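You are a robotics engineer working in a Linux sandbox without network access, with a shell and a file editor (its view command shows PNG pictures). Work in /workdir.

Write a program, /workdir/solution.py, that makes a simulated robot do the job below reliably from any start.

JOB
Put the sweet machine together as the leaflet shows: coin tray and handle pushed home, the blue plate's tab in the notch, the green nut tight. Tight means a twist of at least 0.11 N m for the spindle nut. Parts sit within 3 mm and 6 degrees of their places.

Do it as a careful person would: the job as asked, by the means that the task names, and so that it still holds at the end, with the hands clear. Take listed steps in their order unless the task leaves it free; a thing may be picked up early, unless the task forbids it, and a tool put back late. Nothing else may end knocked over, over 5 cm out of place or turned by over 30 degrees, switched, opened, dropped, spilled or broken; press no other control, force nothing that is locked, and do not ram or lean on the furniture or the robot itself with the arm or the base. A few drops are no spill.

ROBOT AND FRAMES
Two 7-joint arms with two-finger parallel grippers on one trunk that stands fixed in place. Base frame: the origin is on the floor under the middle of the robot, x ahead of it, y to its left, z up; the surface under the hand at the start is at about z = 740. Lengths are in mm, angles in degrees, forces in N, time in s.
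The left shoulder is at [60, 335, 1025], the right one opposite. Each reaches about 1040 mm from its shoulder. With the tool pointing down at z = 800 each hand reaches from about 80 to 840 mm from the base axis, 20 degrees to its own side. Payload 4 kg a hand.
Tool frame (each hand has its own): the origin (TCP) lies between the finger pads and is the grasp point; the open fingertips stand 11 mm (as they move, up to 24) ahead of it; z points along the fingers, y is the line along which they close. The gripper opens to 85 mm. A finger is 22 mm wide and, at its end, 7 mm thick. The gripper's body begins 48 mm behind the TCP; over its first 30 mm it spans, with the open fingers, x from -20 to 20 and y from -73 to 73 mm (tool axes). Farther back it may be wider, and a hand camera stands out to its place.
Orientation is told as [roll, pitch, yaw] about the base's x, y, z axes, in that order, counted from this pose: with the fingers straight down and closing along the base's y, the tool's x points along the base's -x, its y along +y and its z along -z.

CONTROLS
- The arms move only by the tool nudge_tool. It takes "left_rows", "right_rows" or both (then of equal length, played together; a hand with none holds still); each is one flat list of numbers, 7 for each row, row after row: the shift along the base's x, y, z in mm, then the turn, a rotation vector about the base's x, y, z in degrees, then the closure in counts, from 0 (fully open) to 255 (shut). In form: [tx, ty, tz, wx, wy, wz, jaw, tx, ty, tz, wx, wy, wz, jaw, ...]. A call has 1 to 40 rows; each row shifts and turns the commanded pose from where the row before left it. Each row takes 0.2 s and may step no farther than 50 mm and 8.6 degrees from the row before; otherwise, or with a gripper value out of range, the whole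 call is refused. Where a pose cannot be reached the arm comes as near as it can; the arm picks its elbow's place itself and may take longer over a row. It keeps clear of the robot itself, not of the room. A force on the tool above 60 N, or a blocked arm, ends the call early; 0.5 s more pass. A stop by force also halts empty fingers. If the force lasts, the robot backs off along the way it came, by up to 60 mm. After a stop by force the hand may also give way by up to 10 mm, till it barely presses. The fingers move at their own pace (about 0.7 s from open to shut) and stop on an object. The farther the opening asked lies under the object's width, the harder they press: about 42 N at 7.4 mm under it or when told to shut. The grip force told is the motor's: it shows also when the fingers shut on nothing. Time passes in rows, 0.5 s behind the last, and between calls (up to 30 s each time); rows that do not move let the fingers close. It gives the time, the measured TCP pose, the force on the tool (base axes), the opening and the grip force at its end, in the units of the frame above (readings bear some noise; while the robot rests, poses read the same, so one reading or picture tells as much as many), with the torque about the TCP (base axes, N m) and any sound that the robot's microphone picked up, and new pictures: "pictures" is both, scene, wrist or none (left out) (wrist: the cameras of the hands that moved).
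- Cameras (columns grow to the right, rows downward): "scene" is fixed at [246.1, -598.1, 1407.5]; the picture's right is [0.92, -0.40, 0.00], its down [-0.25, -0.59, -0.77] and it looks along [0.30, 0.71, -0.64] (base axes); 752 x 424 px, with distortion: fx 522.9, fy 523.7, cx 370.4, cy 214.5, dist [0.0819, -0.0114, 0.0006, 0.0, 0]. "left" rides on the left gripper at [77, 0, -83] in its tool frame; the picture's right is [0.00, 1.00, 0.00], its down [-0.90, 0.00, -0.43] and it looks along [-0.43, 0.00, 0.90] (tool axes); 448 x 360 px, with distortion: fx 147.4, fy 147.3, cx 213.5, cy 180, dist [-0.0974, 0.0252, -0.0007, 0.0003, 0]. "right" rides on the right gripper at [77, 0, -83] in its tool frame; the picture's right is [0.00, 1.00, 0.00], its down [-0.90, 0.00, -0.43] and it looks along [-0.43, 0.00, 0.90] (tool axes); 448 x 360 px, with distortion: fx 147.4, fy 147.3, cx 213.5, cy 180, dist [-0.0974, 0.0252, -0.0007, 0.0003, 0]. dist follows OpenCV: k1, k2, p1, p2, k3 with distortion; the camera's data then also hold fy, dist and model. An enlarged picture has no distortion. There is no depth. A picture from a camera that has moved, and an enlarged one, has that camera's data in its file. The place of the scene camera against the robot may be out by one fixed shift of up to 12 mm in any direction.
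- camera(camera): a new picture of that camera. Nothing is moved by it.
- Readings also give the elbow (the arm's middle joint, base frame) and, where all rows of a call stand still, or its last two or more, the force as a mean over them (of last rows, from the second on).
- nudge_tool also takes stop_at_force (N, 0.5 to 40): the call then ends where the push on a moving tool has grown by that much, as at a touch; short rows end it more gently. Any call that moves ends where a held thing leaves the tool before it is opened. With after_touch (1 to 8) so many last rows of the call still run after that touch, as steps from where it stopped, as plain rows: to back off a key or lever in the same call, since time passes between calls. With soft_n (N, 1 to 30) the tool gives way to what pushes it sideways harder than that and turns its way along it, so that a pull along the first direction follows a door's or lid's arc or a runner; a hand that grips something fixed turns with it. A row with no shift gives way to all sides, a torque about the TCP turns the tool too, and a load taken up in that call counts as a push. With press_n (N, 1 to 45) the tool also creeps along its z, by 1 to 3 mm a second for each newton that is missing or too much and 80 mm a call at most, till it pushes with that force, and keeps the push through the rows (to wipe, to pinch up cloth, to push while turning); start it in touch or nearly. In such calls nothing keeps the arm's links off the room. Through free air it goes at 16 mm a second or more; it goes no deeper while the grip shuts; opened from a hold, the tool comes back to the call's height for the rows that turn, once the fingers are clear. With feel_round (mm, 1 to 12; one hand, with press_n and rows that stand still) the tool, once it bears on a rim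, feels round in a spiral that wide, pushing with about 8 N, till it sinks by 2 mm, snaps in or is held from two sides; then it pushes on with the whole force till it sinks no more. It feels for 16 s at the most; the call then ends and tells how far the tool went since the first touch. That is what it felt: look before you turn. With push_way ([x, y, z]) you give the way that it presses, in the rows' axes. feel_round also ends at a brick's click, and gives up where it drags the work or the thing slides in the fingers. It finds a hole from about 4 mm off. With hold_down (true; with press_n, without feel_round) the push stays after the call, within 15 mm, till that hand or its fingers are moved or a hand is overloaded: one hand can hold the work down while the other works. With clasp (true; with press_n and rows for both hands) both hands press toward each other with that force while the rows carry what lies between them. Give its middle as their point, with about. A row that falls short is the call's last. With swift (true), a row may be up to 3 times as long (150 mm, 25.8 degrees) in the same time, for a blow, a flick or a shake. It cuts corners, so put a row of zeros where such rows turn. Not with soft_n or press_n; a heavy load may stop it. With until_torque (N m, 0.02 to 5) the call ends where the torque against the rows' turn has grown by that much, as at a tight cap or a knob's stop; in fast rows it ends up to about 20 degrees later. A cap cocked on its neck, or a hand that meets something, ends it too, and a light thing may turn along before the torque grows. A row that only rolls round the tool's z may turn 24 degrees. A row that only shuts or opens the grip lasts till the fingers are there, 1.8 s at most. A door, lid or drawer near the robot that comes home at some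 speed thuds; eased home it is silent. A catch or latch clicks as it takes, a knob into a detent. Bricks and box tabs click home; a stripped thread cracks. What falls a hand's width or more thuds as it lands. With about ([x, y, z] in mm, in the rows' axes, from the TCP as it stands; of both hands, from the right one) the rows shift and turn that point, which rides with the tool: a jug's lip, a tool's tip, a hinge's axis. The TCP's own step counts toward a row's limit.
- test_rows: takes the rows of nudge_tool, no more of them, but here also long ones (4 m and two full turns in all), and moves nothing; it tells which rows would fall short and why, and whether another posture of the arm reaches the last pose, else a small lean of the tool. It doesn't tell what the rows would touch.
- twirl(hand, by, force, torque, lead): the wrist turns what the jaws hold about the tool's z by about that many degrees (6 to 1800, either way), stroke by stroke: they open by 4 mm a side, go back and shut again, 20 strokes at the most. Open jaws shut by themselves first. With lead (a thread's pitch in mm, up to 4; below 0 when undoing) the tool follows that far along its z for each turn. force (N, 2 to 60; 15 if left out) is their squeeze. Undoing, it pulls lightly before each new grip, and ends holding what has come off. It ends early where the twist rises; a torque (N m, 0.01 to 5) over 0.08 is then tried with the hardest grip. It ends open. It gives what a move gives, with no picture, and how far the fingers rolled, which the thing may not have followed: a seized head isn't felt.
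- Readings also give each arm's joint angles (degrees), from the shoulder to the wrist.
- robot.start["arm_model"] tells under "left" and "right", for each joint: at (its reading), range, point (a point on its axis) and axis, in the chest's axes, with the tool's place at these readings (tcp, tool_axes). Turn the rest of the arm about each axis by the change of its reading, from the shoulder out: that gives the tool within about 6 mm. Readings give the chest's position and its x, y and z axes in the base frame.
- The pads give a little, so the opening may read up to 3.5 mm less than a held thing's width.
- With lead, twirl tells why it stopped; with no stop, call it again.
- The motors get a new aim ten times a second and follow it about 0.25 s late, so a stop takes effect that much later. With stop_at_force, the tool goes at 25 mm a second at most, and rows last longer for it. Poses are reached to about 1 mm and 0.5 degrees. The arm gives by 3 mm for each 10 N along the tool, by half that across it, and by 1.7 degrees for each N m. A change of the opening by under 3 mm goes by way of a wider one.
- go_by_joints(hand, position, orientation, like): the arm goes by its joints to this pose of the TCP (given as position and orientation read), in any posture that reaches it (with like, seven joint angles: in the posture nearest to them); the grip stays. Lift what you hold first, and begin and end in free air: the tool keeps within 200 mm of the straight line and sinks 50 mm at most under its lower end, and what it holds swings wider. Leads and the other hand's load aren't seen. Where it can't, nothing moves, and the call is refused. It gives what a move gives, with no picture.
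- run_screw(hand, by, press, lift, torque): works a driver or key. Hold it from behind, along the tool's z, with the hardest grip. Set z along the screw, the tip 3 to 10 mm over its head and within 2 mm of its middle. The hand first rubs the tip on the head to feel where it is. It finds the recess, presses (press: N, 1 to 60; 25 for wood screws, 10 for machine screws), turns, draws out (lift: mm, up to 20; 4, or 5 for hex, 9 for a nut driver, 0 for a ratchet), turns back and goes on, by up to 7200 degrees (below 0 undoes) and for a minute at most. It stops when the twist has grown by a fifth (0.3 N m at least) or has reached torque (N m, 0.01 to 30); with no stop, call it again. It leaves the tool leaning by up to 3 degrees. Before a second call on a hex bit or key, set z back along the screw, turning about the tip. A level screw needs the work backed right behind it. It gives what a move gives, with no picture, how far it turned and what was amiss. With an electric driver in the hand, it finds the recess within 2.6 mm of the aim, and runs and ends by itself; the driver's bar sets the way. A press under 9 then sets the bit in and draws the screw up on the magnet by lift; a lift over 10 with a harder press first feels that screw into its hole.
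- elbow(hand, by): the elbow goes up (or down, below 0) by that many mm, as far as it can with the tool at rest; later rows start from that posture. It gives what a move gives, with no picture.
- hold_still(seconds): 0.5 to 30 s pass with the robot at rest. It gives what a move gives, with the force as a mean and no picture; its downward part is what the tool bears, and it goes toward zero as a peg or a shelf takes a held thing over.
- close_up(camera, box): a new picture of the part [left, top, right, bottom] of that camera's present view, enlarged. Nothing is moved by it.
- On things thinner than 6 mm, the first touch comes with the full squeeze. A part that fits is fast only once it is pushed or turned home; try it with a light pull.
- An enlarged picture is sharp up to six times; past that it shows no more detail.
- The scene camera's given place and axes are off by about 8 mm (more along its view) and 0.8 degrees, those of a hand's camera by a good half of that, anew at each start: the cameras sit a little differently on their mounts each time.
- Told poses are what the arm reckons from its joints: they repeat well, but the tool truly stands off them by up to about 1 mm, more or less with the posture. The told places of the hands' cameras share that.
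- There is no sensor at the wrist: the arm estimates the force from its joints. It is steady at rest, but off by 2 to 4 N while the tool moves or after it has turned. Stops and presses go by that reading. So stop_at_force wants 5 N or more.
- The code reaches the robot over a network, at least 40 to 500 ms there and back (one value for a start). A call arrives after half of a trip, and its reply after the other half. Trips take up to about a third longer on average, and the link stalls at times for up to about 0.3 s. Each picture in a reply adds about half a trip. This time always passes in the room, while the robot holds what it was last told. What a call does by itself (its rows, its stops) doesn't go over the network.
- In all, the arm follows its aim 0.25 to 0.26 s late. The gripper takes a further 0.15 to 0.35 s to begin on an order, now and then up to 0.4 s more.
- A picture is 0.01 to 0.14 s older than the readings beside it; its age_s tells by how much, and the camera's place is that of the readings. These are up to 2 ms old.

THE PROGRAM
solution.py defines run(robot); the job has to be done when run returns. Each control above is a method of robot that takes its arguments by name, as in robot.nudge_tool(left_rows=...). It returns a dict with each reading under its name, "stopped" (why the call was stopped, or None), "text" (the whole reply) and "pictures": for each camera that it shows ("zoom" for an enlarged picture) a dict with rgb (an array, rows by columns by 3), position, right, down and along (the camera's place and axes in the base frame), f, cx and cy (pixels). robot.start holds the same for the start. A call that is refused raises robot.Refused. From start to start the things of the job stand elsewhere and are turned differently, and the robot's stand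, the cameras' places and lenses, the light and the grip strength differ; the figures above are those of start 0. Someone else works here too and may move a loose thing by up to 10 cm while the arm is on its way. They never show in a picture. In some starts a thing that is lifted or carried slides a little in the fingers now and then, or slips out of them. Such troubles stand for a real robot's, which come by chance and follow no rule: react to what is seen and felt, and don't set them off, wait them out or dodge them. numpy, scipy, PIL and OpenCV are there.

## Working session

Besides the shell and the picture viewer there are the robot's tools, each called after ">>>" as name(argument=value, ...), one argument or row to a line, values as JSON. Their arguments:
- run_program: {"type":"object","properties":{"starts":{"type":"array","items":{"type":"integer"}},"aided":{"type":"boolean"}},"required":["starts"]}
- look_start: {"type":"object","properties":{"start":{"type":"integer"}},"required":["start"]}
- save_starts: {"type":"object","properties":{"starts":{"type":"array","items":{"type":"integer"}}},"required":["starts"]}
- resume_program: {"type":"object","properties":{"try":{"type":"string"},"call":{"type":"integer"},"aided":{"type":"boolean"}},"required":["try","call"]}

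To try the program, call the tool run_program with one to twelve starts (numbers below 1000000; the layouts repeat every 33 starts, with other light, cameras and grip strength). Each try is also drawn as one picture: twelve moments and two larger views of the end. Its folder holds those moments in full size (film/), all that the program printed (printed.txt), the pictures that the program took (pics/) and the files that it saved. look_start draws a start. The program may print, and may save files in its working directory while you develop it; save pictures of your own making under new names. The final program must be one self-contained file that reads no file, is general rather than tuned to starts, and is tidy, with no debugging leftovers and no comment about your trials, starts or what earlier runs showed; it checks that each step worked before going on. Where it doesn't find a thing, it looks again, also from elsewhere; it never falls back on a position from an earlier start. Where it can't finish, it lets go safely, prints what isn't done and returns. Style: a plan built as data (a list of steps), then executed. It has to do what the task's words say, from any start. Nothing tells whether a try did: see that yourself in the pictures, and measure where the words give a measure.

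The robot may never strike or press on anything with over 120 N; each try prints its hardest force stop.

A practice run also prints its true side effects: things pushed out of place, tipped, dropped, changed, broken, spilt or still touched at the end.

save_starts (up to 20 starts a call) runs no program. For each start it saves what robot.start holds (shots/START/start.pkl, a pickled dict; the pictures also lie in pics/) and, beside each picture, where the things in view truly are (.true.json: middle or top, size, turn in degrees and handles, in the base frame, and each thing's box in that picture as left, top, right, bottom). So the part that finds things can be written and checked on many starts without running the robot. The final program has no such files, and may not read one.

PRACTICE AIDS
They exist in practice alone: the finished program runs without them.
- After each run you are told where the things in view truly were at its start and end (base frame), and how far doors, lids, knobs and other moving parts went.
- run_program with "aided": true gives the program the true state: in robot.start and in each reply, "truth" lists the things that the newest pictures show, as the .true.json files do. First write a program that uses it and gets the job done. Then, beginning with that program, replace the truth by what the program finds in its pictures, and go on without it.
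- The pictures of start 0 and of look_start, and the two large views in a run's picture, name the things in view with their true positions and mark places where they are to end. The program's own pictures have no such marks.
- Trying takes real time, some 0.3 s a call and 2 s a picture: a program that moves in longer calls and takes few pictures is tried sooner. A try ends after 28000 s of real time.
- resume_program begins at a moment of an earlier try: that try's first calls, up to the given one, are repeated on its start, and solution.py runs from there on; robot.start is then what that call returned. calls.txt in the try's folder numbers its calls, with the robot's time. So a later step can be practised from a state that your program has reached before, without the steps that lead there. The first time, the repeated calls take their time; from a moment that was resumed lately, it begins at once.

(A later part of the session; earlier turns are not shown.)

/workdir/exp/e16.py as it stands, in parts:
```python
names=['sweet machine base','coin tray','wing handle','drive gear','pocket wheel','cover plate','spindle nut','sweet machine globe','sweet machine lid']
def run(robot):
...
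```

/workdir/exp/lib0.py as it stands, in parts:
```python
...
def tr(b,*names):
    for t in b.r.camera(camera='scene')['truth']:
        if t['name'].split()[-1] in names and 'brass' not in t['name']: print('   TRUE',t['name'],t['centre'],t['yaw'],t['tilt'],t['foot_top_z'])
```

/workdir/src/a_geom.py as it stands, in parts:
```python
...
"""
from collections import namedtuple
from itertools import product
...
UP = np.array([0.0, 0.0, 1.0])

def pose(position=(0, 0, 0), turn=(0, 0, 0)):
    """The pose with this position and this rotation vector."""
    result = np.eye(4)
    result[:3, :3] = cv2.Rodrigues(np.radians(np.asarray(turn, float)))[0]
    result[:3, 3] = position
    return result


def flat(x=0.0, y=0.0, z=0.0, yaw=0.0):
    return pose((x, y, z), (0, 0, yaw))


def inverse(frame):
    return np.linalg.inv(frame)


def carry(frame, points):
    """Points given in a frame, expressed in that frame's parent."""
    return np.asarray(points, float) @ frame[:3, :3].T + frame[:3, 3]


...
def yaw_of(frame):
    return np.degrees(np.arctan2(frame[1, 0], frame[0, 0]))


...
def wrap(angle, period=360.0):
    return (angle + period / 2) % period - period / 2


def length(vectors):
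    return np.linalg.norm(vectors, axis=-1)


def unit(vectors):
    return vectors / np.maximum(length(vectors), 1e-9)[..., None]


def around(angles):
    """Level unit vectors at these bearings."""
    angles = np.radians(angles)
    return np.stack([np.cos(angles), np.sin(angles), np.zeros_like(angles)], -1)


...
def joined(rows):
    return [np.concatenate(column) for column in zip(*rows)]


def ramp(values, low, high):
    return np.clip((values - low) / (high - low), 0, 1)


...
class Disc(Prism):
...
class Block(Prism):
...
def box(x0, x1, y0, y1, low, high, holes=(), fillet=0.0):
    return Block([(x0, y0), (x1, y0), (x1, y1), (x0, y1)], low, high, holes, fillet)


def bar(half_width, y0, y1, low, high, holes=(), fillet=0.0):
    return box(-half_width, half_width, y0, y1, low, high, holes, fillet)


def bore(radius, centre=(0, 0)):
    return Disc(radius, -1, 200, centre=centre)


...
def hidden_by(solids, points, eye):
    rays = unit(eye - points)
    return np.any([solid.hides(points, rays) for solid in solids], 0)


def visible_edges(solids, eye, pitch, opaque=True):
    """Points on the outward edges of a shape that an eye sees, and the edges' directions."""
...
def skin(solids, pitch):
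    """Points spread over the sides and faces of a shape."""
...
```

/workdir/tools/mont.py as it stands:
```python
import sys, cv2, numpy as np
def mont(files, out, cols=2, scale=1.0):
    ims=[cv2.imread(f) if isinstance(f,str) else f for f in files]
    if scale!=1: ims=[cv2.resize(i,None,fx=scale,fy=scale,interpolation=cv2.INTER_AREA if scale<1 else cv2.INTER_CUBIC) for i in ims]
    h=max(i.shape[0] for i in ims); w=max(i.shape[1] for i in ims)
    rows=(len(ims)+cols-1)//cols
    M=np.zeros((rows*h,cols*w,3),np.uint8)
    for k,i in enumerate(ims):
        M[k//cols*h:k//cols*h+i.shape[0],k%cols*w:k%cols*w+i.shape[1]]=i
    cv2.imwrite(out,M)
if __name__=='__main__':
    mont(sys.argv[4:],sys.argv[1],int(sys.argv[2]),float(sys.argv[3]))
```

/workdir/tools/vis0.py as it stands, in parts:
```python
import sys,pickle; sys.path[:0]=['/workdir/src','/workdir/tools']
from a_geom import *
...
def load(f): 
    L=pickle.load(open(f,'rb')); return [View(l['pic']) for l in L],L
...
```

```bash
cd /workdir && cat > src/b_parts.py <<'E'
# ---------------------------------------------------------------- the hand and the parts

TABLE = 740.0


def fingertip(gap):
    """How far the fingertips stand ahead of the TCP at this opening."""
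    return np.sqrt(57.15 ** 2 - (gap / 2 - 5.7) ** 2) - 32.7


def finger_shape(gap, margin=0.0):
    tip = fingertip(gap) + margin
    links = ((11, 6.5, -37.5, 0), (7, 12, -44, -7), (14, 33, -56, -44))
    return [bar(half + margin, *sorted(side * (gap / 2 + np.array([-margin, thick + margin]))), tip + back, tip + front)
            for side in (-1, 1) for half, thick, back, front in links]


@lru_cache(maxsize=None)
def hand_skin(gap):
    """Points on the hand, its camera and its wrist, in the tool frame."""
    knuckle = 62 + gap * 11 / 85
    return skin(finger_shape(gap) + [
        bar(18, -knuckle, knuckle, -100, -56), bar(20, -42, 42, -56, -48), box(-57, -30, -18, 18, -124, -82),
        box(30, 100, -18, 18, -116, -82), box(0, 80, -46, 46, -172, -140), Disc(46, -260, -100)], 16)


def pointing(position=(0, 0, 0), heading=0.0, tilt=0.0):
    """A tool pose: the camera stands out toward the heading, and the fingers lean that way by tilt."""
    return flat(*position, heading) @ pose(turn=(0, -tilt, 0)) @ pose(turn=(180, 0, 0))


Grip = namedtuple("Grip", "tool width opening cost")


def grips(tip, width, opening, headings, tilts, period=360):
    """Tool poses in a part's frame with the fingertips at tip; the first tilt is liked best."""
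    return [Grip(flat(yaw=spin) @ pointing(tip + 0.12 * abs(tilt) * UP, heading, tilt) @ flat(z=-fingertip(width)),
                 width, opening, abs(tilt - tilts[0]) / 20)
            for spin, heading, tilt in product(range(0, 360, period), headings, tilts)]


class Part:
    """A shape standing on z = 0, its colour, how it is held and where it sits in the base's frame.

    The shape repeats every period degrees about z; with a period of 0 it is round.
    """

    def __init__(self, name, shape, colour, period, holds, seat=(0, 0, 0), bulk=None, opaque=True):
        self.name, self.shape, self.colour, self.period = name, shape, colour, period
        self.grips, self.seat, self.bulk, self.opaque = holds, pose(seat), bulk or shape, opaque
        self.skin = skin(self.bulk, 10)
        self.middle = (self.skin.min(0) + self.skin.max(0)) / 2
        self.radius = length((self.skin - self.middle)[:, :2]).max()
        self.size = length(self.skin - self.middle).max()


# Ranges of log(green), log(red / green) and log(blue / green), each counted from the table's.
RED = ((-1.2, 0.2), (0.4, 1.6), (-0.1, 0.4))
YELLOW = ((0.35, 1.3), (-0.4, 0.15), (-1.3, -0.2))
BLUE = ((-0.4, 0.7), (-1.0, -0.35), (0.5, 1.1))
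GREEN = ((-0.3, 0.9), (-1.2, -0.5), (-0.5, -0.05))
WHITE = ((0.55, 1.6), (-0.38, -0.09), (0.06, 0.32))
CHROME = ((0.3, 1.6), (-0.38, -0.07), (0.06, 0.32))
GLASS = ((0.1, 1.3), (-0.35, -0.09), (0.08, 0.3))
BLACK = ((-1.2, 0.1), (-0.35, -0.1), (0.11, 0.32))
BARE = ((-0.7, 0.45), (-0.08, 0.12), (-0.1, 0.08))

TEETH = [Block(carry(flat(yaw=spin), [(24, -3.06, 0), (28.1, -0.96, 0), (28.1, 0.96, 0), (24, 3.06, 0)]), 0, 8)
         for spin in range(0, 360, 15)]
POCKETS = [bore(10.8, centre) for centre in 31 * around(np.arange(0.0, 360, 90))]
SPINDLE_TOP, RING_TOP, SHAFT_END = 145.0, 119.0, -80.0

BASE = Part(
    "base",
    [bar(62, -62, 62, 2.5, 75, fillet=1), Disc(61, 75, 107, [bore(49.3)]),
     Disc(53.85, 107, RING_TOP, [bore(49.3), bar(10, 45, 56, 106, 120)]), Disc(4.15, 75, SPINDLE_TOP, fillet=1.5),
     bar(29.9, -64, -62, 33, 73), bar(4, SHAFT_END, -62, 49, 57, fillet=0.8), box(36, 55.2, -64.8, -62, 37, 62)],
    RED, 360, grips(55 * around(45.0) + 81 * UP, 12, 34, (-45, 135), (0, 20), 90))
TRAY = Part(
    "coin tray",
    [bar(29.2, -29.8, 49.6, 1.1, 21, [bar(26.9, -27.5, 47.3, 3, 30)], 1.2),
     bar(33.9, -33.3, -30.4, 0, 26, fillet=0.8), bar(4.85, -50, -33.3, 1, 20, fillet=1.5)],
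    BLACK, 360, grips((0, -42.3, 4), 10, 32, (90,), (38,)) + grips((0, -47, 3), 10, 32, (90, 270), (0,)),
    seat=(0, -32, 5.3))
HANDLE = Part(
    "wing handle",
    [bar(22, -14, -1, 0, 16, fillet=3.7), bar(8, -1, 14, 0, 16)],
    CHROME, 360, grips((0, -4.7, 1.9), 44, 62, (90,), (18, 30)) + grips((0, -7, 2.5), 44, 62, (90, 270), (0,)),
    seat=(0, -79, 45))
GEAR = Part(
    "drive gear",
    [Disc(25.6, 0, 8, [bore(5.05)]), Disc(11, 8, 18, [bore(5.05)])] + TEETH,
    WHITE, 15, grips((0, 0, 9.2), 22, 40, (0,), (0, 15), 30),
    seat=(0, 0, 75), bulk=[Disc(28, 0, 8), Disc(11, 8, 18)])
WHEEL = Part(
    "pocket wheel",
    [Disc(47, 0, 10, [bore(5.03)] + POCKETS), Disc(12, 10, 22, [bore(5.03)])],
    YELLOW, 90, grips((0, 0, 11.3), 24, 42, (0,), (0, 20), 30), seat=(0, 0, 93))
PLATE = Part(
    "cover plate",
    [Block(47 * around(np.linspace(12.66, 167.34, 21)), 0, 3), bar(7.75, 40, 53, 0, 3),
     Disc(16, 0, 3, [bore(5)]), Disc(11, 3, 15, [bore(5)])],
    BLUE, 360, grips((0, 0, 4.2), 22, 40, (0,), (0, 20), 30), seat=(0, 0, 115))
NUT = Part(
    "spindle nut",
    [Block(15 * around(np.arange(0.0, 360, 45)), 3.6, 16, [bore(4.3)])],
    GREEN, 45, grips((0, 0, 3.1), 28, 44, (22.5,), (0, 20), 45), seat=(0, 0, 130))
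GLOBE = Part(
    "globe",
    [Disc(59, 0, 100, [bore(56)])],
    GLASS, 0, grips((57.5, 0, 75.6), 5, 34, (90, 270), (0, 15), 30), seat=(0, 0, 107), opaque=False)
LID = Part(
    "lid",
    [Disc(60.85, 7.45, 13.5, fillet=1.5), Disc(12.3, 29.3, 43.3, fillet=2.5), Disc(55, 0, 7.45)],
    RED, 0, grips((0, 0, 26), 26, 46, (0,), (0, 20), 30), seat=(0, 0, 199.3))
PARTS = (BASE, LID, GLOBE, WHEEL, PLATE, GEAR, TRAY, NUT, HANDLE)


E
sed -i 's/^from collections import namedtuple/from collections import namedtuple\nfrom functools import lru_cache/' src/a_geom.py
cat > src/c_vision.py <<'E'
# ---------------------------------------------------------------- seeing

Sighting = namedtuple("Sighting", "score frame")
NOTHING = Sighting(0.0, None)

# How far a pose may be from its guess: along x, y, z and about x, y, z.
ON_TABLE = (20, 20, 0.3, 0.02, 0.02, 20)
LOOSE = (20, 20, 5, 3, 3, 20)
IN_FINGERS = (4, 1, 4, 2, 6, 8)
MOUNT_PLAY = (5, 5, 8, 0.6, 0.6, 0.6)


class View:
    """An undistorted picture, its camera's pose, and the (shape, pose) pairs that hide things in it."""

    def __init__(self, picture, mount, screens=()):
        self.image = cv2.GaussianBlur(picture["rgb"].astype(np.float32), (0, 0), 0.8)
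        self.focal, self.centre = picture["f"], np.array([picture["cx"], picture["cy"]]) - 0.5
        self.camera = camera_pose(picture) @ mount
        self.screens = list(screens)

    def pixels(self, points):
        local = carry(inverse(self.camera), points)
        return local[..., :2] / np.maximum(local[..., 2:], 1) * self.focal + self.centre

    def scale(self, points):
        """Pixels per mm near these points."""
        return self.focal / max(np.mean(carry(inverse(self.camera), points)[..., 2]), 1)

    def on_level(self, pixel, height):
        ray = self.camera[:3, :3] @ np.append((pixel - self.centre) / self.focal, 1)
        return self.camera[:3, 3] + ray * (height - self.camera[2, 3]) / ray[2]

    def within(self, pixels):
        return np.all((pixels > 3) & (pixels < np.array(self.image.shape[1::-1]) - 4), -1)

    def shows(self, points):
        shown = self.within(self.pixels(points))
        for shape, frame in self.screens:
            back = inverse(frame)
            shown &= ~hidden_by(shape, carry(back, points), carry(back, self.camera[:3, 3]))
        return shown

    def edges(self, part, frame, pitch=1.3):
        """Points on a part's edges in sight, their pixels and the unit vectors across them."""
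        points, along = visible_edges(part.shape, carry(inverse(frame), self.camera[:3, 3]), pitch, part.opaque)
        points, ahead = carry(frame, points), carry(frame, points + 0.1 * along)
        shown = self.shows(points)
        pixels = self.pixels(points[shown])
        return points[shown], pixels, unit(self.pixels(ahead[shown]) - pixels)[:, ::-1] * (1, -1)

    def nearest_edges(self, pixels, across, reach):
        """How far across each pixel the likeliest edge lies, and how distinct it is (0 to 1)."""
        steps = np.arange(-int(reach) - 3, int(reach) + 4)
        lines = pixels[:, None] + steps[:, None] * across[:, None]
        along = across[:, None, ::-1] * (1, -1)
        profile = np.mean([sample(self.image, lines + side * along) for side in (-1.5, 0, 1.5)], 0)
        slope = length(profile[:, 2:] - profile[:, :-2]) / 2
        before, here, after = slope[:, :-2], slope[:, 1:-1], slope[:, 2:]
        peaks = (here > before) & (here >= after) & (here > 2.5)
        peaks &= here > 0.3 * cv2.dilate(slope, np.ones((1, 9)))[:, 1:-1]
        offsets = np.where(peaks, steps[2:-2] + 0.5 * (before - after) / np.minimum(before - 2 * here + after, -1e-6), 0)
        best = np.arange(len(pixels)), np.argmax(peaks * here / (here + 10) * np.exp(-(offsets / reach) ** 2), 1)
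        return offsets[best], (peaks * here / (here + 6))[best]

    def edge_field(self, shrink):
        """For each pixel of a shrunk copy, a complex number: an edge's distinctness and twice its angle."""
        image = np.sqrt(cv2.resize(self.image, None, fx=shrink, fy=shrink, interpolation=cv2.INTER_AREA))
        field = np.sum((cv2.Sobel(image, -1, 1, 0) + 1j * cv2.Sobel(image, -1, 0, 1)) ** 2, -1)
        return field / (np.abs(field) + 6)


def camera_pose(picture):
    axes = Rotation.from_matrix(np.transpose([picture["right"], picture["down"], picture["along"]]))
    return pose(picture["position"], axes.as_rotvec(degrees=True))


def sample(image, pixels):
    return cv2.remap(image, pixels.astype(np.float32), None, cv2.INTER_LINEAR, borderMode=cv2.BORDER_REPLICATE)


def shifted(pivot, change):
    """The motion that shifts and turns a pivot frame by six numbers in its own axes."""
    return pivot @ pose(change[:3], change[3:6]) @ inverse(pivot)


def agreement(view, part, frame):
    """The share of a part's edges that the picture bears out."""
    points, pixels, across = view.edges(part, frame)
    if len(points) < 30:
        return 0.0
    tolerance = max(0.8, 0.5 * view.scale(points))
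    offsets, weights = view.nearest_edges(pixels, across, tolerance)
    return float(np.mean((weights > 0) & (np.abs(offsets) < tolerance)))


def fit(views, part, guess, spread, reaches, pivot=None):
    """Moves a guessed pose onto the pictures' edges, searching ever less far (reaches, in mm).

    With twelve numbers in spread, the last six let the camera move on its mount.
    Gives the pose and all the numbers' changes.
    """
    pivot = pose(guess[:3, 3]) if pivot is None else pivot
    stiffness = 1 / np.square(spread, dtype=float)
    change = np.zeros(len(spread))

    def placed(view, numbers):
        frame = shifted(pivot, numbers) @ guess
        return inverse(shifted(view.camera, numbers[6:])) @ frame if len(numbers) > 6 else frame

    for reach in reaches:
        equations = []
        for view in views:
            frame = placed(view, change)
            points, pixels, across = view.edges(part, frame, max(1.3, reach / 1.5))
            if len(points) < 10:
                return guess, 0 * change
            scale = view.scale(points)
            span = max(1.5, reach * scale)
            offsets, weights = view.nearest_edges(pixels, across, span)
            own = carry(inverse(frame), points)
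            slopes = [np.sum((view.pixels(carry(placed(view, change + step), own)) - pixels) * across, 1) / 0.01
                      for step in 0.01 * np.eye(len(change))]
            equations.append((np.transpose(slopes) / span, offsets / span, weights * (span / scale / 0.5) ** 2))
        slopes, offsets, weights = joined(equations)
        step = 0 * change
        for width in (0.6, 0.6, 0.6, 0.3, 0.3, 0.3, 0.3):
            weighted = slopes.T * weights / (1 + ((offsets - slopes @ step) / width) ** 2) ** 2
            step = np.linalg.solve(weighted @ slopes + np.diag(stiffness), weighted @ offsets - stiffness * change)
        change = change + step
    return shifted(pivot, change) @ guess, change


def best_fit(view, part, guesses, spread, pivot=None):
    frames = [fit([view], part, guess, spread, (3, 2, 1.3, 0.8, 0.5), pivot)[0] for guess in guesses]
    return max((Sighting(agreement(view, part, frame), frame) for frame in frames),
               key=lambda sighting: sighting.score, default=NOTHING)


def slide(view, part, guesses, reach):
    """Slides each guessed pose level, up to reach, to where its edges match; the best come first."""
    middle = carry(guesses[0], part.middle)
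    shrink = min(1.0, 0.8 / view.scale(middle))
    span = int(reach * view.scale(middle) * shrink) + 1
    windows = np.lib.stride_tricks.sliding_window_view(np.pad(view.edge_field(shrink), span), (2 * span + 1,) * 2)
    found = []
    for guess in guesses:
        _, pixels, across = view.edges(part, guess, part.size / 12)
        if len(pixels) >= 20:
            columns, rows = np.minimum((pixels * shrink).astype(int), np.array(windows.shape[1::-1]) - 1).T
            match = np.tensordot((across @ (1, -1j)) ** 2, windows[rows, columns], 1).real / len(pixels)
            shift = (np.array(cv2.minMaxLoc(np.ascontiguousarray(match))[3]) - span) / shrink
            middle = carry(guess, part.middle)
            found.append(Sighting(match.max(), pose(view.on_level(view.pixels(middle) + shift, middle[2]) - middle) @ guess))
    return sorted(found, key=lambda sighting: -sighting.score)


def turned(part, frame, yaws):
    """A pose, turned about the upright through the part's middle."""
    pivot = pose(carry(frame, part.middle))
    return [shifted(pivot, (0, 0, 0, 0, 0, yaw)) @ frame for yaw in yaws]


def recognise(view, part, guess, reach, spread=ON_TABLE, swing=180):
    """Finds a part that is up to reach from a guessed pose and turned from it by up to swing."""
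    swing = min(swing, part.period / 2)
    rough = slide(view, part, turned(part, guess, np.linspace(-swing, swing, int(swing / 3.7) + 1)), reach)
    guesses = [again.frame for first in rough[:3] for again in slide(view, part, [first.frame], reach / 3)]
    found = best_fit(view, part, guesses, spread)
    if part is BASE and swing > 45 and found.score:
        return best_fit(view, part, [notch_behind(view, found.frame)], spread)
    return found


def notch_behind(view, frame):
    """Of a base pose's four quarter turns, that which has its notch where the chrome ring is broken."""
    def chrome(quarter):
        red, green, _ = sample(view.image, view.pixels(carry(quarter, [[(x, 51.4, RING_TOP) for x in (-4, 0, 4)]]))).T
        return np.mean((green + 8) / (red + 8))
    return min((frame @ flat(yaw=yaw) for yaw in range(0, 360, 90)), key=chrome)


CELL = 4.0
GRID = np.stack(np.meshgrid(np.arange(220, 940, CELL), np.arange(-520, 520, CELL), [TABLE], indexing="ij"), -1)[:, :, 0]


def colour_map(view, colour, height=0.0):
    """For each cell of the table, how nearly the picture shows this colour at a height over it."""
    def tones(points):
        pixels = view.pixels(points)
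        red, green, blue = np.moveaxis(np.log(sample(view.image, pixels) + 8), -1, 0)
        return np.stack([green, red - green, blue - green], -1), view.within(pixels)

    tone, inside = tones(GRID + height * UP)
    ahead = inside & (np.abs(GRID[..., 0] - 540) < 140) & (np.abs(GRID[..., 1] - 50) < 200)
    if not ahead.any():
        return np.zeros(inside.shape)
    tone = tone - np.median(tone[ahead], 0)
    low, high = np.transpose(colour)
    return inside * np.prod(1 - ramp(np.maximum(low - tone, tone - high), 0, np.array([0.2, 0.07, 0.07])), -1)


def colour_spots(view, part, count=5):
    """Upright poses at the patches that have the part's colour and about its size."""
    likeness = colour_map(view, part.colour, part.middle[2])
    width = part.radius / CELL
    patches = cv2.GaussianBlur(likeness, (0, 0), 0.5 * width) - 0.7 * cv2.GaussianBlur(likeness, (0, 0), 1.2 * width)
    peaks = (patches == cv2.dilate(patches, np.ones((int(width) | 1,) * 2))) & (patches > 0.06)
    return [pose(spot - part.middle * (1, 1, 0)) for spot in GRID[peaks][np.argsort(-patches[peaks])[:count]]]


E
cat > tools/dev.py <<'E'
import sys,pickle,time,os,glob
sys.path[:0]=['/workdir/tools']
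from mont import mont
_src=''.join(open(f).read() for f in sorted(glob.glob('/workdir/src/[a-y]_*.py')))
open('/workdir/tmp/sol.py','w').write(_src); sys.path.insert(0,'/workdir/tmp')
from sol import *
import sol
np.set_printoptions(precision=2,suppress=True,linewidth=200)
TN={BASE:'sweet machine base',TRAY:'coin tray',HANDLE:'wing handle',GEAR:'drive gear',WHEEL:'pocket wheel',PLATE:'cover plate',NUT:'spindle nut',GLOBE:'sweet machine globe',LID:'sweet machine lid'}
def tpose(part,t):
    return flat(*t['centre'],t['yaw'])@pose(-part.middle*(1,1,0)-UP*(t['centre'][2]-t['foot_top_z'][0]))
def draw(v,items,k=1.5):
    im=cv2.resize(v.image[...,::-1].astype(np.uint8),None,fx=k,fy=k,interpolation=cv2.INTER_CUBIC)
    for part,F in items:
        if F is None: continue
        for u in (v.edges(part,F,max(1.3,2.5/v.scale(F[:3,3])))[1]+.5)*k-.5: cv2.circle(im,(int(u[0]*16),int(u[1]*16)),12,(255,0,255) if part is NUT else (0,255,0),-1,cv2.LINE_AA,4)
    return im
def label(im,t):
    cv2.putText(im,t,(3,16),0,.55,(0,0,0),3); cv2.putText(im,t,(3,16),0,.55,(0,255,255),1); return im
E
cat > tools/t1.py <<'E'
from dev import *
ims=[]
for s in (1,2,5,6,8,13,15,17):
    L=pickle.load(open(f'runs/023_start{s}/log.pkl','rb')); T={}
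    for l in L:
        if l['tag']=='wide': T.update(l['truth'])
    for l in L:
        v=View(l['pic'],np.eye(4))
        if l['tag']=='wide':
            out=[];t0=time.time()
            for p in PARTS:
                tp=tpose(p,T[TN[p]]); r=[]
                for g in colour_spots(v,p):
                    f=recognise(v,p,g,.7*p.size,(20,20,5,.02,.02,20))
                    if f.score: r.append((length(carry(f.frame,p.middle)-carry(tp,p.middle))<20,f.score))
                good=[(i,x[1]) for i,x in enumerate(r) if x[0]]; bad=[x[1] for x in r if not x[0]]
                out.append('%s %s/%2d'%(p.name.split()[-1][:3],'%d:%2d'%(good[0][0],100*max(g[1] for g in good)) if good else '----',100*max(bad+[0])))
            print('%2d'%s,l['hand'][0],' '.join(out),'%.1f'%(time.time()-t0))
E
python3 tools/t1.py
```

```text
 1 r bas 0:83/18 lid 0:95/39 glo 0:45/33 whe 0:70/36 pla 0:90/47 gea ----/55 tra 1:58/39 nut 1:95/66 han ----/56 11.3
 1 l bas 0:86/ 0 lid ----/54 glo ----/27 whe 0:87/38 pla 0:77/32 gea 0:47/29 tra 0:62/56 nut 0:77/ 0 han ----/77 9.3
 2 r bas ----/71 lid 0:90/45 glo ----/31 whe 0:81/37 pla 0:91/33 gea ----/46 tra 3:62/50 nut 1:75/64 han ----/66 12.2
 2 l bas 0:85/23 lid 0:90/32 glo 4:50/34 whe 0:80/22 pla 0:94/39 gea 0:52/32 tra 2:66/45 nut 0:77/ 0 han ----/56 10.8
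 5 r bas 0:76/ 0 lid 1:95/79 glo 2:45/32 whe 0:71/36 pla 0:87/43 gea ----/26 tra ----/48 nut 0:72/62 han ----/51 10.7
 5 l bas 0:87/ 0 lid ----/33 glo 3:58/30 whe 0:84/ 0 pla 2:81/39 gea 0:50/34 tra 0:67/37 nut 0:88/ 0 han ----/60 7.8
 6 r bas 0:69/19 lid 1:95/46 glo 1:54/26 whe 0:60/28 pla 0:88/31 gea 0:55/24 tra 1:70/36 nut 0:73/63 han ----/65 8.7
 6 l bas 0:80/ 0 lid 1:71/27 glo 3:45/21 whe 0:81/ 0 pla 1:87/29 gea 0:53/28 tra 1:69/49 nut 0:65/ 0 han ----/56 7.1
 8 r bas 0:77/14 lid 0:92/44 glo 0:48/25 whe 0:66/33 pla 0:80/46 gea 0:49/35 tra 1:51/41 nut 0:77/62 han ----/52 9.5
 8 l bas 0:74/ 0 lid ----/33 glo ----/25 whe 0:73/20 pla 1:83/29 gea 0:58/37 tra 1:59/43 nut 0:71/ 0 han ----/47 8.2
13 r bas 0:82/16 lid 0:92/37 glo 0:46/28 whe 0:85/32 pla 0:82/37 gea ----/55 tra 2:72/43 nut 1:72/61 han ----/55 10.0
13 l bas 0:75/ 0 lid 0:68/33 glo 4:51/23 whe 0:79/20 pla 1:85/30 gea 0:55/30 tra 2:67/44 nut 0:76/ 0 han ----/57 8.3
15 r bas 0:65/12 lid 1:91/30 glo 0:49/22 whe 0:75/29 pla 0:88/39 gea 0:57/28 tra 3:53/42 nut 0:80/62 han ----/50 9.8
15 l bas 0:83/ 0 lid ----/37 glo 2:59/25 whe 0:78/16 pla 1:88/27 gea 0:71/31 tra ----/43 nut 0:85/ 0 han ----/52 7.6
17 r bas 0:71/25 lid 0:92/33 glo ----/25 whe 0:75/35 pla 0:88/37 gea ----/48 tra 1:56/46 nut 1:83/63 han ----/67 10.0
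17 l bas 0:70/ 0 lid 0:93/39 glo 0:45/29 whe 0:76/25 pla 0:88/31 gea 0:51/29 tra 1:53/49 nut 0:100/ 0 han ----/55 11.9
```

```bash
cd /workdir && cat > tools/t2.py <<'E'
from dev import *
ims=[]
for s in (1,5,13,15):
    L=pickle.load(open(f'runs/023_start{s}/log.pkl','rb'))
    for l in L:
        if l['tag']=='wide':
            v=View(l['pic'],np.eye(4))
            a=np.dstack([colour_map(v,c,h) for c,h in((BLACK,12),(WHITE,8),(GLASS,8))])*255
            b=np.dstack([colour_map(v,c,h) for c,h in((BLUE,0),(BARE,0),(RED,0))])*255
            ims+=[np.ascontiguousarray(x[::-1,::-1]).astype(np.uint8) for x in (sample(v.image,v.pixels(GRID))[...,::-1],a,b)]
mont(ims,'tmp/a.png',6,1.15)
E
python3 tools/t2.py
```

```text
(no output)
```

View /workdir/tmp/a.png

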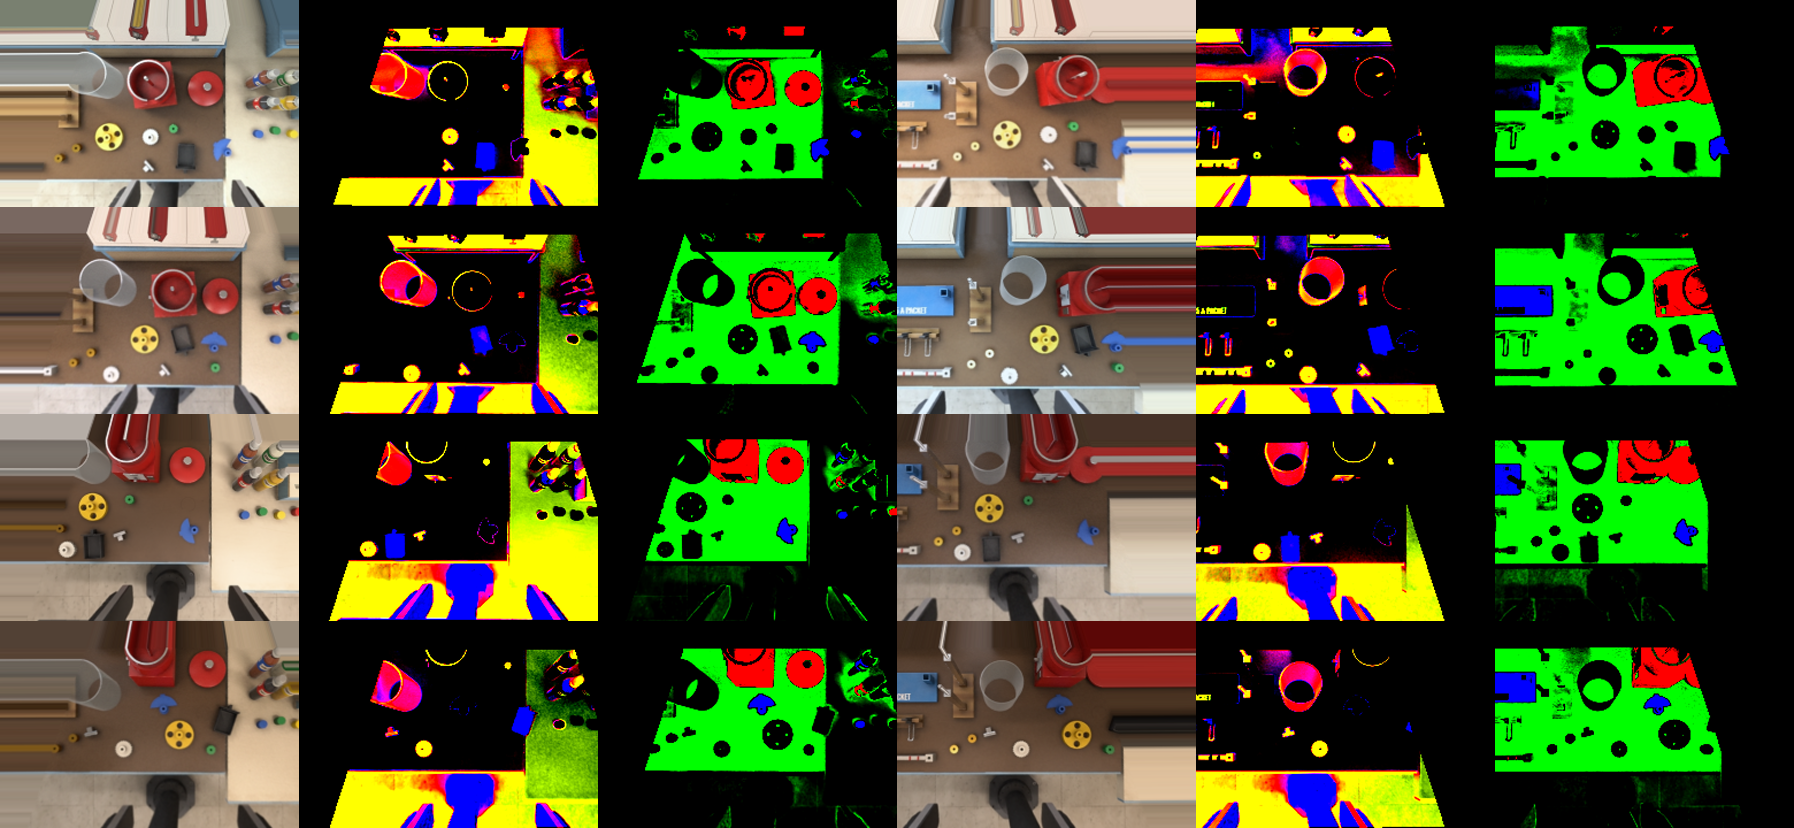

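```bash
cd /workdir && python3 - <<'E'
s=open('src/c_vision.py').read()
i=s.index('def colour_spots')
s=s[:i]+'''def ring_mean(cells, inner, outer):
    """For each cell, the mean over those between two distances from it."""
    steps = CELL * np.arange(-int(outer / CELL), int(outer / CELL) + 1)
    distances = np.hypot(steps, steps[:, None])
    ring = (distances >= inner) & (distances <= outer)
    return cv2.filter2D(cells.astype(float), -1, ring / ring.sum(), borderType=cv2.BORDER_CONSTANT)


def candidates(view, part):
    """Upright poses at the patches that have the part's colour and about its outline, likeliest first."""
    likeness = colour_map(view, part.colour, part.middle[2])
    ring = 1.1 * part.size, 1.3 * part.size + 10
    patches = ring_mean(likeness, 0, 0.8 * part.radius) * (1 - ring_mean(likeness, *ring)) ** 2
    patches *= 0.3 + ring_mean(colour_map(view, BARE, part.middle[2]), *ring)
    peaks = (patches == cv2.dilate(patches, np.ones((int(1.5 * part.radius / CELL) | 1,) * 2))) & (patches > 0.03)
    found = []
    for cell in np.argwhere(peaks)[np.argsort(-patches[peaks])[:4]]:
        guesses = turned(part, pose(GRID[tuple(cell)] - part.middle * (1, 1, 0)), 180)
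        found += [Sighting(best.score * patches[tuple(cell)] ** 0.3, best.frame)
                  for best in slide(view, part, guesses, 0.7 * part.size)[:1]]
    return sorted(found, key=lambda sighting: -sighting.score)


'''
s=s.replace('''def turned(part, frame, yaws):
    """A pose, turned about the upright through the part's middle."""
    pivot = pose(carry(frame, part.middle))
    return [shifted(pivot, (0, 0, 0, 0, 0, yaw)) @ frame for yaw in yaws]
''','''def turned(part, frame, swing):
    """A pose, turned in small steps up to swing either way about the upright through the part's middle."""
    pivot, swing = pose(carry(frame, part.middle)), min(swing, part.period / 2)
    return [shifted(pivot, (0, 0, 0, 0, 0, yaw)) @ frame for yaw in np.linspace(-swing, swing, int(swing / 3.7) + 1)]
''').replace('''    swing = min(swing, part.period / 2)
    rough = slide(view, part, turned(part, guess, np.linspace(-swing, swing, int(swing / 3.7) + 1)), reach)
''','''    rough = slide(view, part, turned(part, guess, swing), reach)
''')
open('src/c_vision.py','w').write(s)
E
cat > tools/t1.py <<'E'
from dev import *
ims=[]
for s in (1,2,5,6,8,13,15,17):
    L=pickle.load(open(f'runs/023_start{s}/log.pkl','rb')); T={}
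    for l in L:
        if l['tag']=='wide': T.update(l['truth'])
    for l in L:
        v=View(l['pic'],np.eye(4))
        if l['tag']=='wide':
            out=[];t0=time.time()
            for p in PARTS:
                tp=tpose(p,T[TN[p]]); r=[(length(carry(f.frame,p.middle)-carry(tp,p.middle))<25,f.score,f.frame) for f in candidates(v,p)]
                good=[(i,x[1],x[2]) for i,x in enumerate(r) if x[0]]; bad=[x[1] for x in r if not x[0]]
                z=[k for k in L if k['tag']==TN[p] and k['hand']==l['hand']]; zs='  '
                if good and z:
                    zv=View(z[0]['pic'],np.eye(4)); f=recognise(zv,p,good[0][2],15,(20,20,5,.02,.02,20)); zs='%2d'%(99*f.score)
                    if s in(1,6,13,15): ims.append(label(draw(zv,[(p,f.frame)],1),'%d %s dy %.1f'%(s,zs,wrap(yaw_of(f.frame)-yaw_of(tp),p.period or 1e-3))))
                out.append('%s %s/%2d z%s'%(p.name.split()[-1][:3],'%d:%2d'%(good[0][0],100*good[0][1]) if good else '----',100*max(bad+[0]),zs))
            print('%2d'%s,l['hand'][0],'|'.join(out),'%.1f'%(time.time()-t0))
mont(ims[:24],'tmp/a.png',6,.7)
E
python3 tools/t1.py
```

```text
 1 r bas 0:47/24 z41|lid 0:91/44 z81|glo 0:51/16 z  |whe 0:84/17 z  |pla 0:55/13 z80|gea 0:28/11 z73|tra 0:46/31 z69|nut 0:89/40 z80|han 0:51/42 z53 6.5
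 1 l bas 0:55/ 0 z  |lid ----/42 z  |glo ----/16 z  |whe 0:73/ 8 z89|pla 0:48/24 z  |gea 0:24/14 z  |tra 0:60/29 z  |nut 0:72/ 0 z  |han 0:52/42 z53 3.0
 2 r bas 0:44/16 z  |lid 0:91/21 z88|glo ----/16 z  |whe 0:80/14 z  |pla 0:69/13 z86|gea 0:28/21 z  |tra 0:61/21 z  |nut 0:66/46 z84|han 0:68/39 z50 3.8
 2 l bas 0:45/ 0 z87|lid 0:75/ 6 z  |glo 0:43/12 z52|whe 0:93/13 z88|pla 0:73/27 z  |gea 0:28/19 z73|tra 0:53/29 z46|nut 0:66/ 0 z80|han 0:55/46 z   3.9
 5 r bas 0:55/ 0 z87|lid 0:91/57 z83|glo 0:57/18 z  |whe 0:91/11 z85|pla 0:70/14 z82|gea 0:20/17 z  |tra 0:55/34 z67|nut 0:60/44 z88|han 0:60/40 z56 4.0
 5 l bas 0:42/ 0 z  |lid ----/19 z  |glo 0:60/13 z67|whe 0:91/ 0 z93|pla 0:62/24 z  |gea 0:21/13 z82|tra 0:66/31 z  |nut 0:66/ 0 z  |han 0:50/39 z   3.3
 6 r bas 0:58/13 z80|lid 0:87/52 z84|glo 0:64/19 z  |whe 0:78/15 z  |pla 0:69/12 z76|gea 0:27/17 z76|tra 0:53/35 z55|nut 1:33/36 z73|han 0:47/41 z   4.7
 6 l bas 0:56/ 0 z  |lid 1:36/42 z  |glo 0:56/22 z53|whe 0:91/ 9 z83|pla 0:74/24 z77|gea 0:24/23 z36|tra 0:65/36 z  |nut 0:38/ 0 z87|han 0:68/46 z50 4.4
 8 r bas 0:45/14 z82|lid 0:94/19 z89|glo 0:57/14 z  |whe 0:84/11 z  |pla 0:75/17 z97|gea 0:21/17 z  |tra 0:54/21 z53|nut 0:60/53 z79|han 0:60/36 z56 5.8
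 8 l bas 0:45/ 0 z  |lid ----/13 z  |glo 0:53/14 z38|whe 0:92/13 z89|pla 0:71/25 z  |gea 1:20/22 z72|tra 0:51/17 z  |nut 0:64/ 0 z88|han 0:54/43 z50 3.6
13 r bas 0:33/ 0 z76|lid 0:94/23 z87|glo 0:37/12 z  |whe 0:86/11 z  |pla 0:76/13 z96|gea 0:36/17 z  |tra 0:59/20 z  |nut 0:71/40 z  |han 0:55/42 z   3.7
13 l bas 0:34/ 0 z75|lid 0:43/13 z  |glo 0:57/13 z52|whe 0:91/14 z92|pla 0:71/24 z  |gea 0:36/20 z75|tra 0:52/19 z55|nut 0:63/ 0 z78|han 0:69/40 z45 3.9
15 r bas 0:36/ 0 z64|lid 0:84/18 z88|glo 0:57/11 z  |whe 0:92/10 z91|pla 0:74/16 z81|gea 0:29/16 z  |tra 0:49/21 z59|nut 0:86/41 z87|han 0:52/42 z   3.8
15 l bas 0:31/ 0 z  |lid ----/10 z  |glo 0:44/11 z48|whe 0:83/12 z  |pla 0:71/23 z  |gea 0:45/15 z81|tra ----/17 z  |nut 0:67/ 0 z  |han 0:79/43 z52 3.1
17 r bas 0:39/ 0 z  |lid 0:95/20 z82|glo ----/14 z  |whe 0:62/11 z  |pla 0:73/11 z95|gea 0:31/19 z  |tra 0:55/26 z  |nut 0:64/40 z  |han 0:52/46 z   2.7
17 l bas 0:49/ 0 z71|lid 0:81/30 z  |glo 0:66/14 z44|whe 0:91/14 z84|pla 0:68/16 z  |gea 0:25/15 z73|tra 0:54/30 z49|nut 0:91/ 0 z79|han 0:73/37 z55 4.1
```

View /workdir/tmp/a.png

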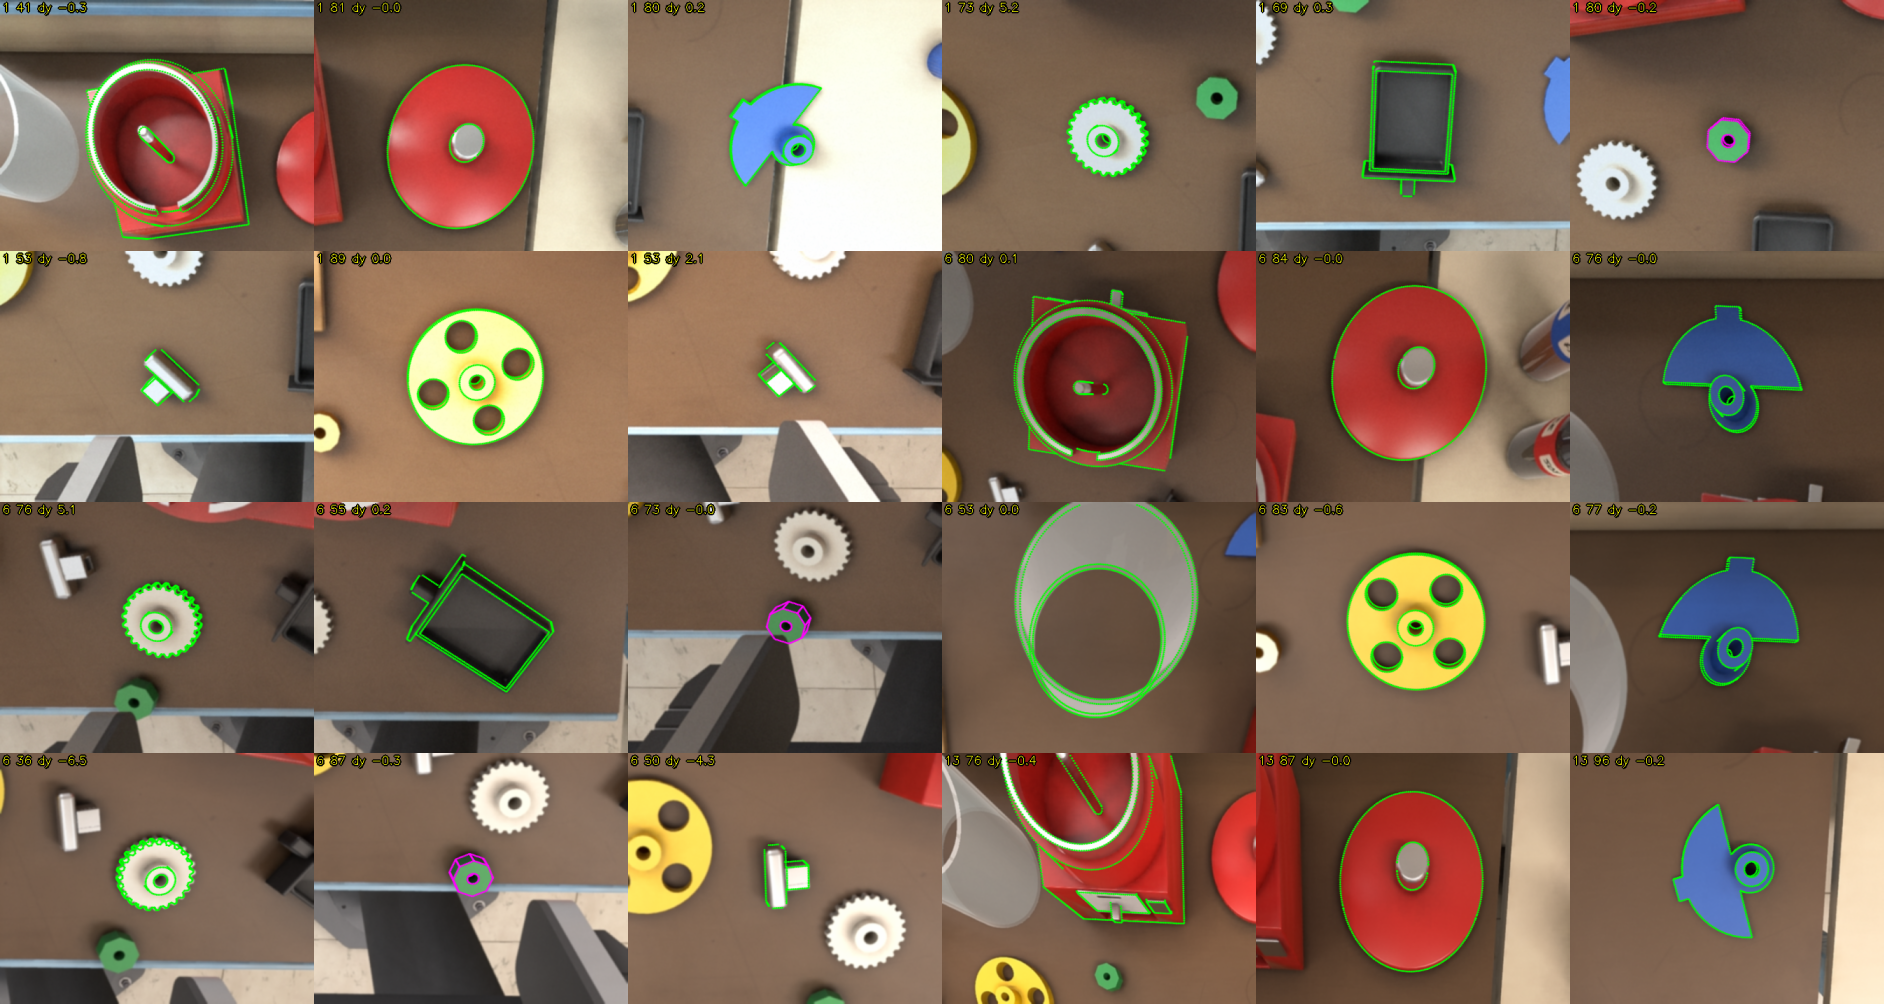

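```bash
cd /workdir && cat > tools/t3.py <<'E'
from dev import *
def m2(v,p,F,ppm):
    sh=min(1,ppm/v.scale(F[:3,3])); fld=v.edge_field(sh); _,px,ac=v.edges(p,F)
    if len(px)<30: return 0
    q=(px+.5)*sh-.5; z=sample(fld.real.copy(),q[None])[0]+1j*sample(fld.imag.copy(),q[None])[0]
    return np.mean((z*(ac@(1,-1j))**2).real)
R={p:([],[]) for p in PARTS}
for s in (1,2,6,8,13,15):
    L=pickle.load(open(f'runs/023_start{s}/log.pkl','rb')); T={}
    for l in L:
        if l['tag']=='wide': T.update(l['truth'])
    for l in L:
        if l['tag']=='wide': continue
        v=View(l['pic'],np.eye(4)); q=[p for p in PARTS if TN[p]==l['tag']][0]; tq=tpose(q,T[l['tag']])
        for p in PARTS:
            if not .45<p.size/q.size<2.2: continue
            f=recognise(v,p,pose(carry(tq,q.middle*(1,1,0))-p.middle*(1,1,0)),20,(20,20,5,.02,.02,20))
            if f.score: R[p][p is q].append((f.score,m2(v,p,f.frame,.8),m2(v,p,f.frame,1.5)))
for p in PARTS: print(p.name,'true',np.sort(R[p][1],0)[:2].T.ravel(),np.median(R[p][1],0),'false max',np.max(R[p][0],0))
E
time python3 tools/t3.py
```

```text
base true [0.42 0.65 0.61 0.65 0.53 0.64] [0.77 0.84 0.8 ] false max [0.28 0.34 0.27]
lid true [0.82 0.85 0.94 0.95 0.89 0.89] [0.89 0.95 0.9 ] false max [0.46 0.63 0.56]
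globe true [0.38 0.39 0.62 0.64 0.49 0.51] [0.51 0.66 0.55] false max [0.38 0.61 0.49]
pocket wheel true [0.84 0.89 0.96 0.97 0.96 0.97] [0.9  0.98 0.97] false max [0.25 0.3  0.28]
cover plate true [0.77 0.78 0.83 0.86 0.85 0.87] [0.83 0.9  0.91] false max [0.56 0.71 0.64]
drive gear true [0.74 0.74 0.38 0.39 0.44 0.47] [0.76 0.41 0.48] false max [0.25 0.25 0.22]
coin tray true [0.56 0.6  0.63 0.65 0.58 0.61] [0.61 0.71 0.67] false max [0.31 0.32 0.26]
spindle nut true [0.75 0.79 0.57 0.63 0.61 0.68] [0.82 0.74 0.77] false max [0.54 0.62 0.52]
wing handle true [0.45 0.46 0.45 0.52 0.4  0.51] [0.52 0.58 0.54] false max [0.51 0.36 0.32]
real	1m33.852s
user	2m34.670s
sys	0m0.124s
```

```bash
cd /workdir && df -h . | tail -1; ls runs/023_start1/pics | head -5; cat runs/023_start1/calls.txt | cut -c1-150 | head -8; python3 - <<'E'
import pickle
st=pickle.load(open('shots/3/start.pkl','rb'))
print([k for k in st]); print({k:v for k,v in st['pictures']['left'].items() if k!='rgb'})
L=pickle.load(open('runs/023_start1/log.pkl','rb')); print({k:v for k,v in L[1]['pic'].items() if k!='rgb'})
for r in('014','015','018','019'):
    L=pickle.load(open(f'runs/{r}_start0/log.pkl','rb')); print(r,[(i,l['hand'][0],l['tag'],l['read'].get(l['hand']+'_finger_gap')) for i,l in enumerate(L) if l['hand']!='scene'])
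E
grep -h -i "feel\|sank" runs/01*/printed.txt | cut -c1-600 | head -5
```

```text
/dev/vda        252G  1.9G   80G   3% /
000_left.json
000_left.png
000_right.json
000_right.png
000_scene.json
1 6.4 s nudge_tool
2 12.8 s nudge_tool
3 12.9 s close_up
4 13.0 s camera
5 13.2 s close_up
6 13.3 s close_up
7 13.5 s close_up
8 13.6 s close_up
['stopped', 'text', 't', 'left_position', 'left_orientation', 'left_ft_force', 'left_ft_torque', 'left_finger_gap', 'left_gripper_force', 'left_joint angles', 'left_elbow', 'right_position', 'right_orientation', 'right_ft_force', 'right_ft_torque', 'right_finger_gap', 'right_gripper_force', 'right_joint angles', 'right_elbow', 'chest position', 'chest axes', 'pictures', 'arm_model']
{'position': array([ 436.1,  181.6, 1118.8]), 'right': array([-1.e-04,  1.e+00,  4.e-04]), 'down': array([ 9.035e-01, -1.000e-04,  4.286e-01]), 'along': array([ 4.287e-01,  4.000e-04, -9.035e-01]), 'f': 147.4, 'cx': 213.5, 'cy': 180.0, 'fy': 147.3, 'dist': array([-0.0974,  0.0252, -0.0007,  0.0003,  0.    ]), 'model': 'radial', 'age_s': 0.117}
{'position': array([ 544.1, -120.4, 1161. ]), 'right': array([ 0.002 , -1.    ,  0.0058]), 'down': array([-9.550e-01, -1.000e-04,  2.965e-01]), 'along': array([-0.2965, -0.0061, -0.955 ]), 'f': 469.2, 'cx': 378.0, 'cy': 499.7, 'age_s': 0.123}
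014 [(0, 'r', '', 43.9), (1, 'r', '', 43.9), (2, 'r', '', 43.9), (3, 'r', '', 43.9), (4, 'r', '', 43.9), (6, 'r', '', 43.9)]
015 [(0, 'r', '', 43.9), (2, 'r', '', 43.9)]
018 [(0, 'l', '', 21.6), (2, 'l', '', 31.6), (3, 'l', '', 24.0), (5, 'l', '', 31.9), (6, 'r', '', 21.6), (8, 'r', '', 31.6), (9, 'r', '', 27.6)]
019 [(0, 'l', '', 34.8), (1, 'l', '', 4.8), (2, 'l', '', 4.8), (3, 'l', '', 4.8), (4, 'l', '', 4.8), (5, 'l', '', 28.1), (6, 'r', '', 45.6), (7, 'r', '', 25.6), (8, 'r', '', 44.9)]
feel rel [  0.3 -90.2  70.7] t 84.5 [527.7, -6.7, 810.7] [0.3, 17.4, 172.3] F [-3.3, 0.8, 0.5] T [-0.13, -0.54, 0.03] gap 43.9 41.8 stop stopped in row 5 (right hand): it sank and bears again, or is held from two sides; the commanded pose is now the measured one [('the right tool went since the first touch', [12.9, -1.9, 0.4]), ('stopped in row 5 (right hand)', 'it sank and bears again, or is held from two sides; the commanded pose is now the measured one')]
feel rel [-110.3 -249.8   86.4] t 119.5 [384.3, 124.2, 859.8] [0.4, -0.2, -102.7] F [-1.1, 5.6, -1.5] T [-0.9, -0.25, 0.12] gap 0.0 33.8 stop None []
```

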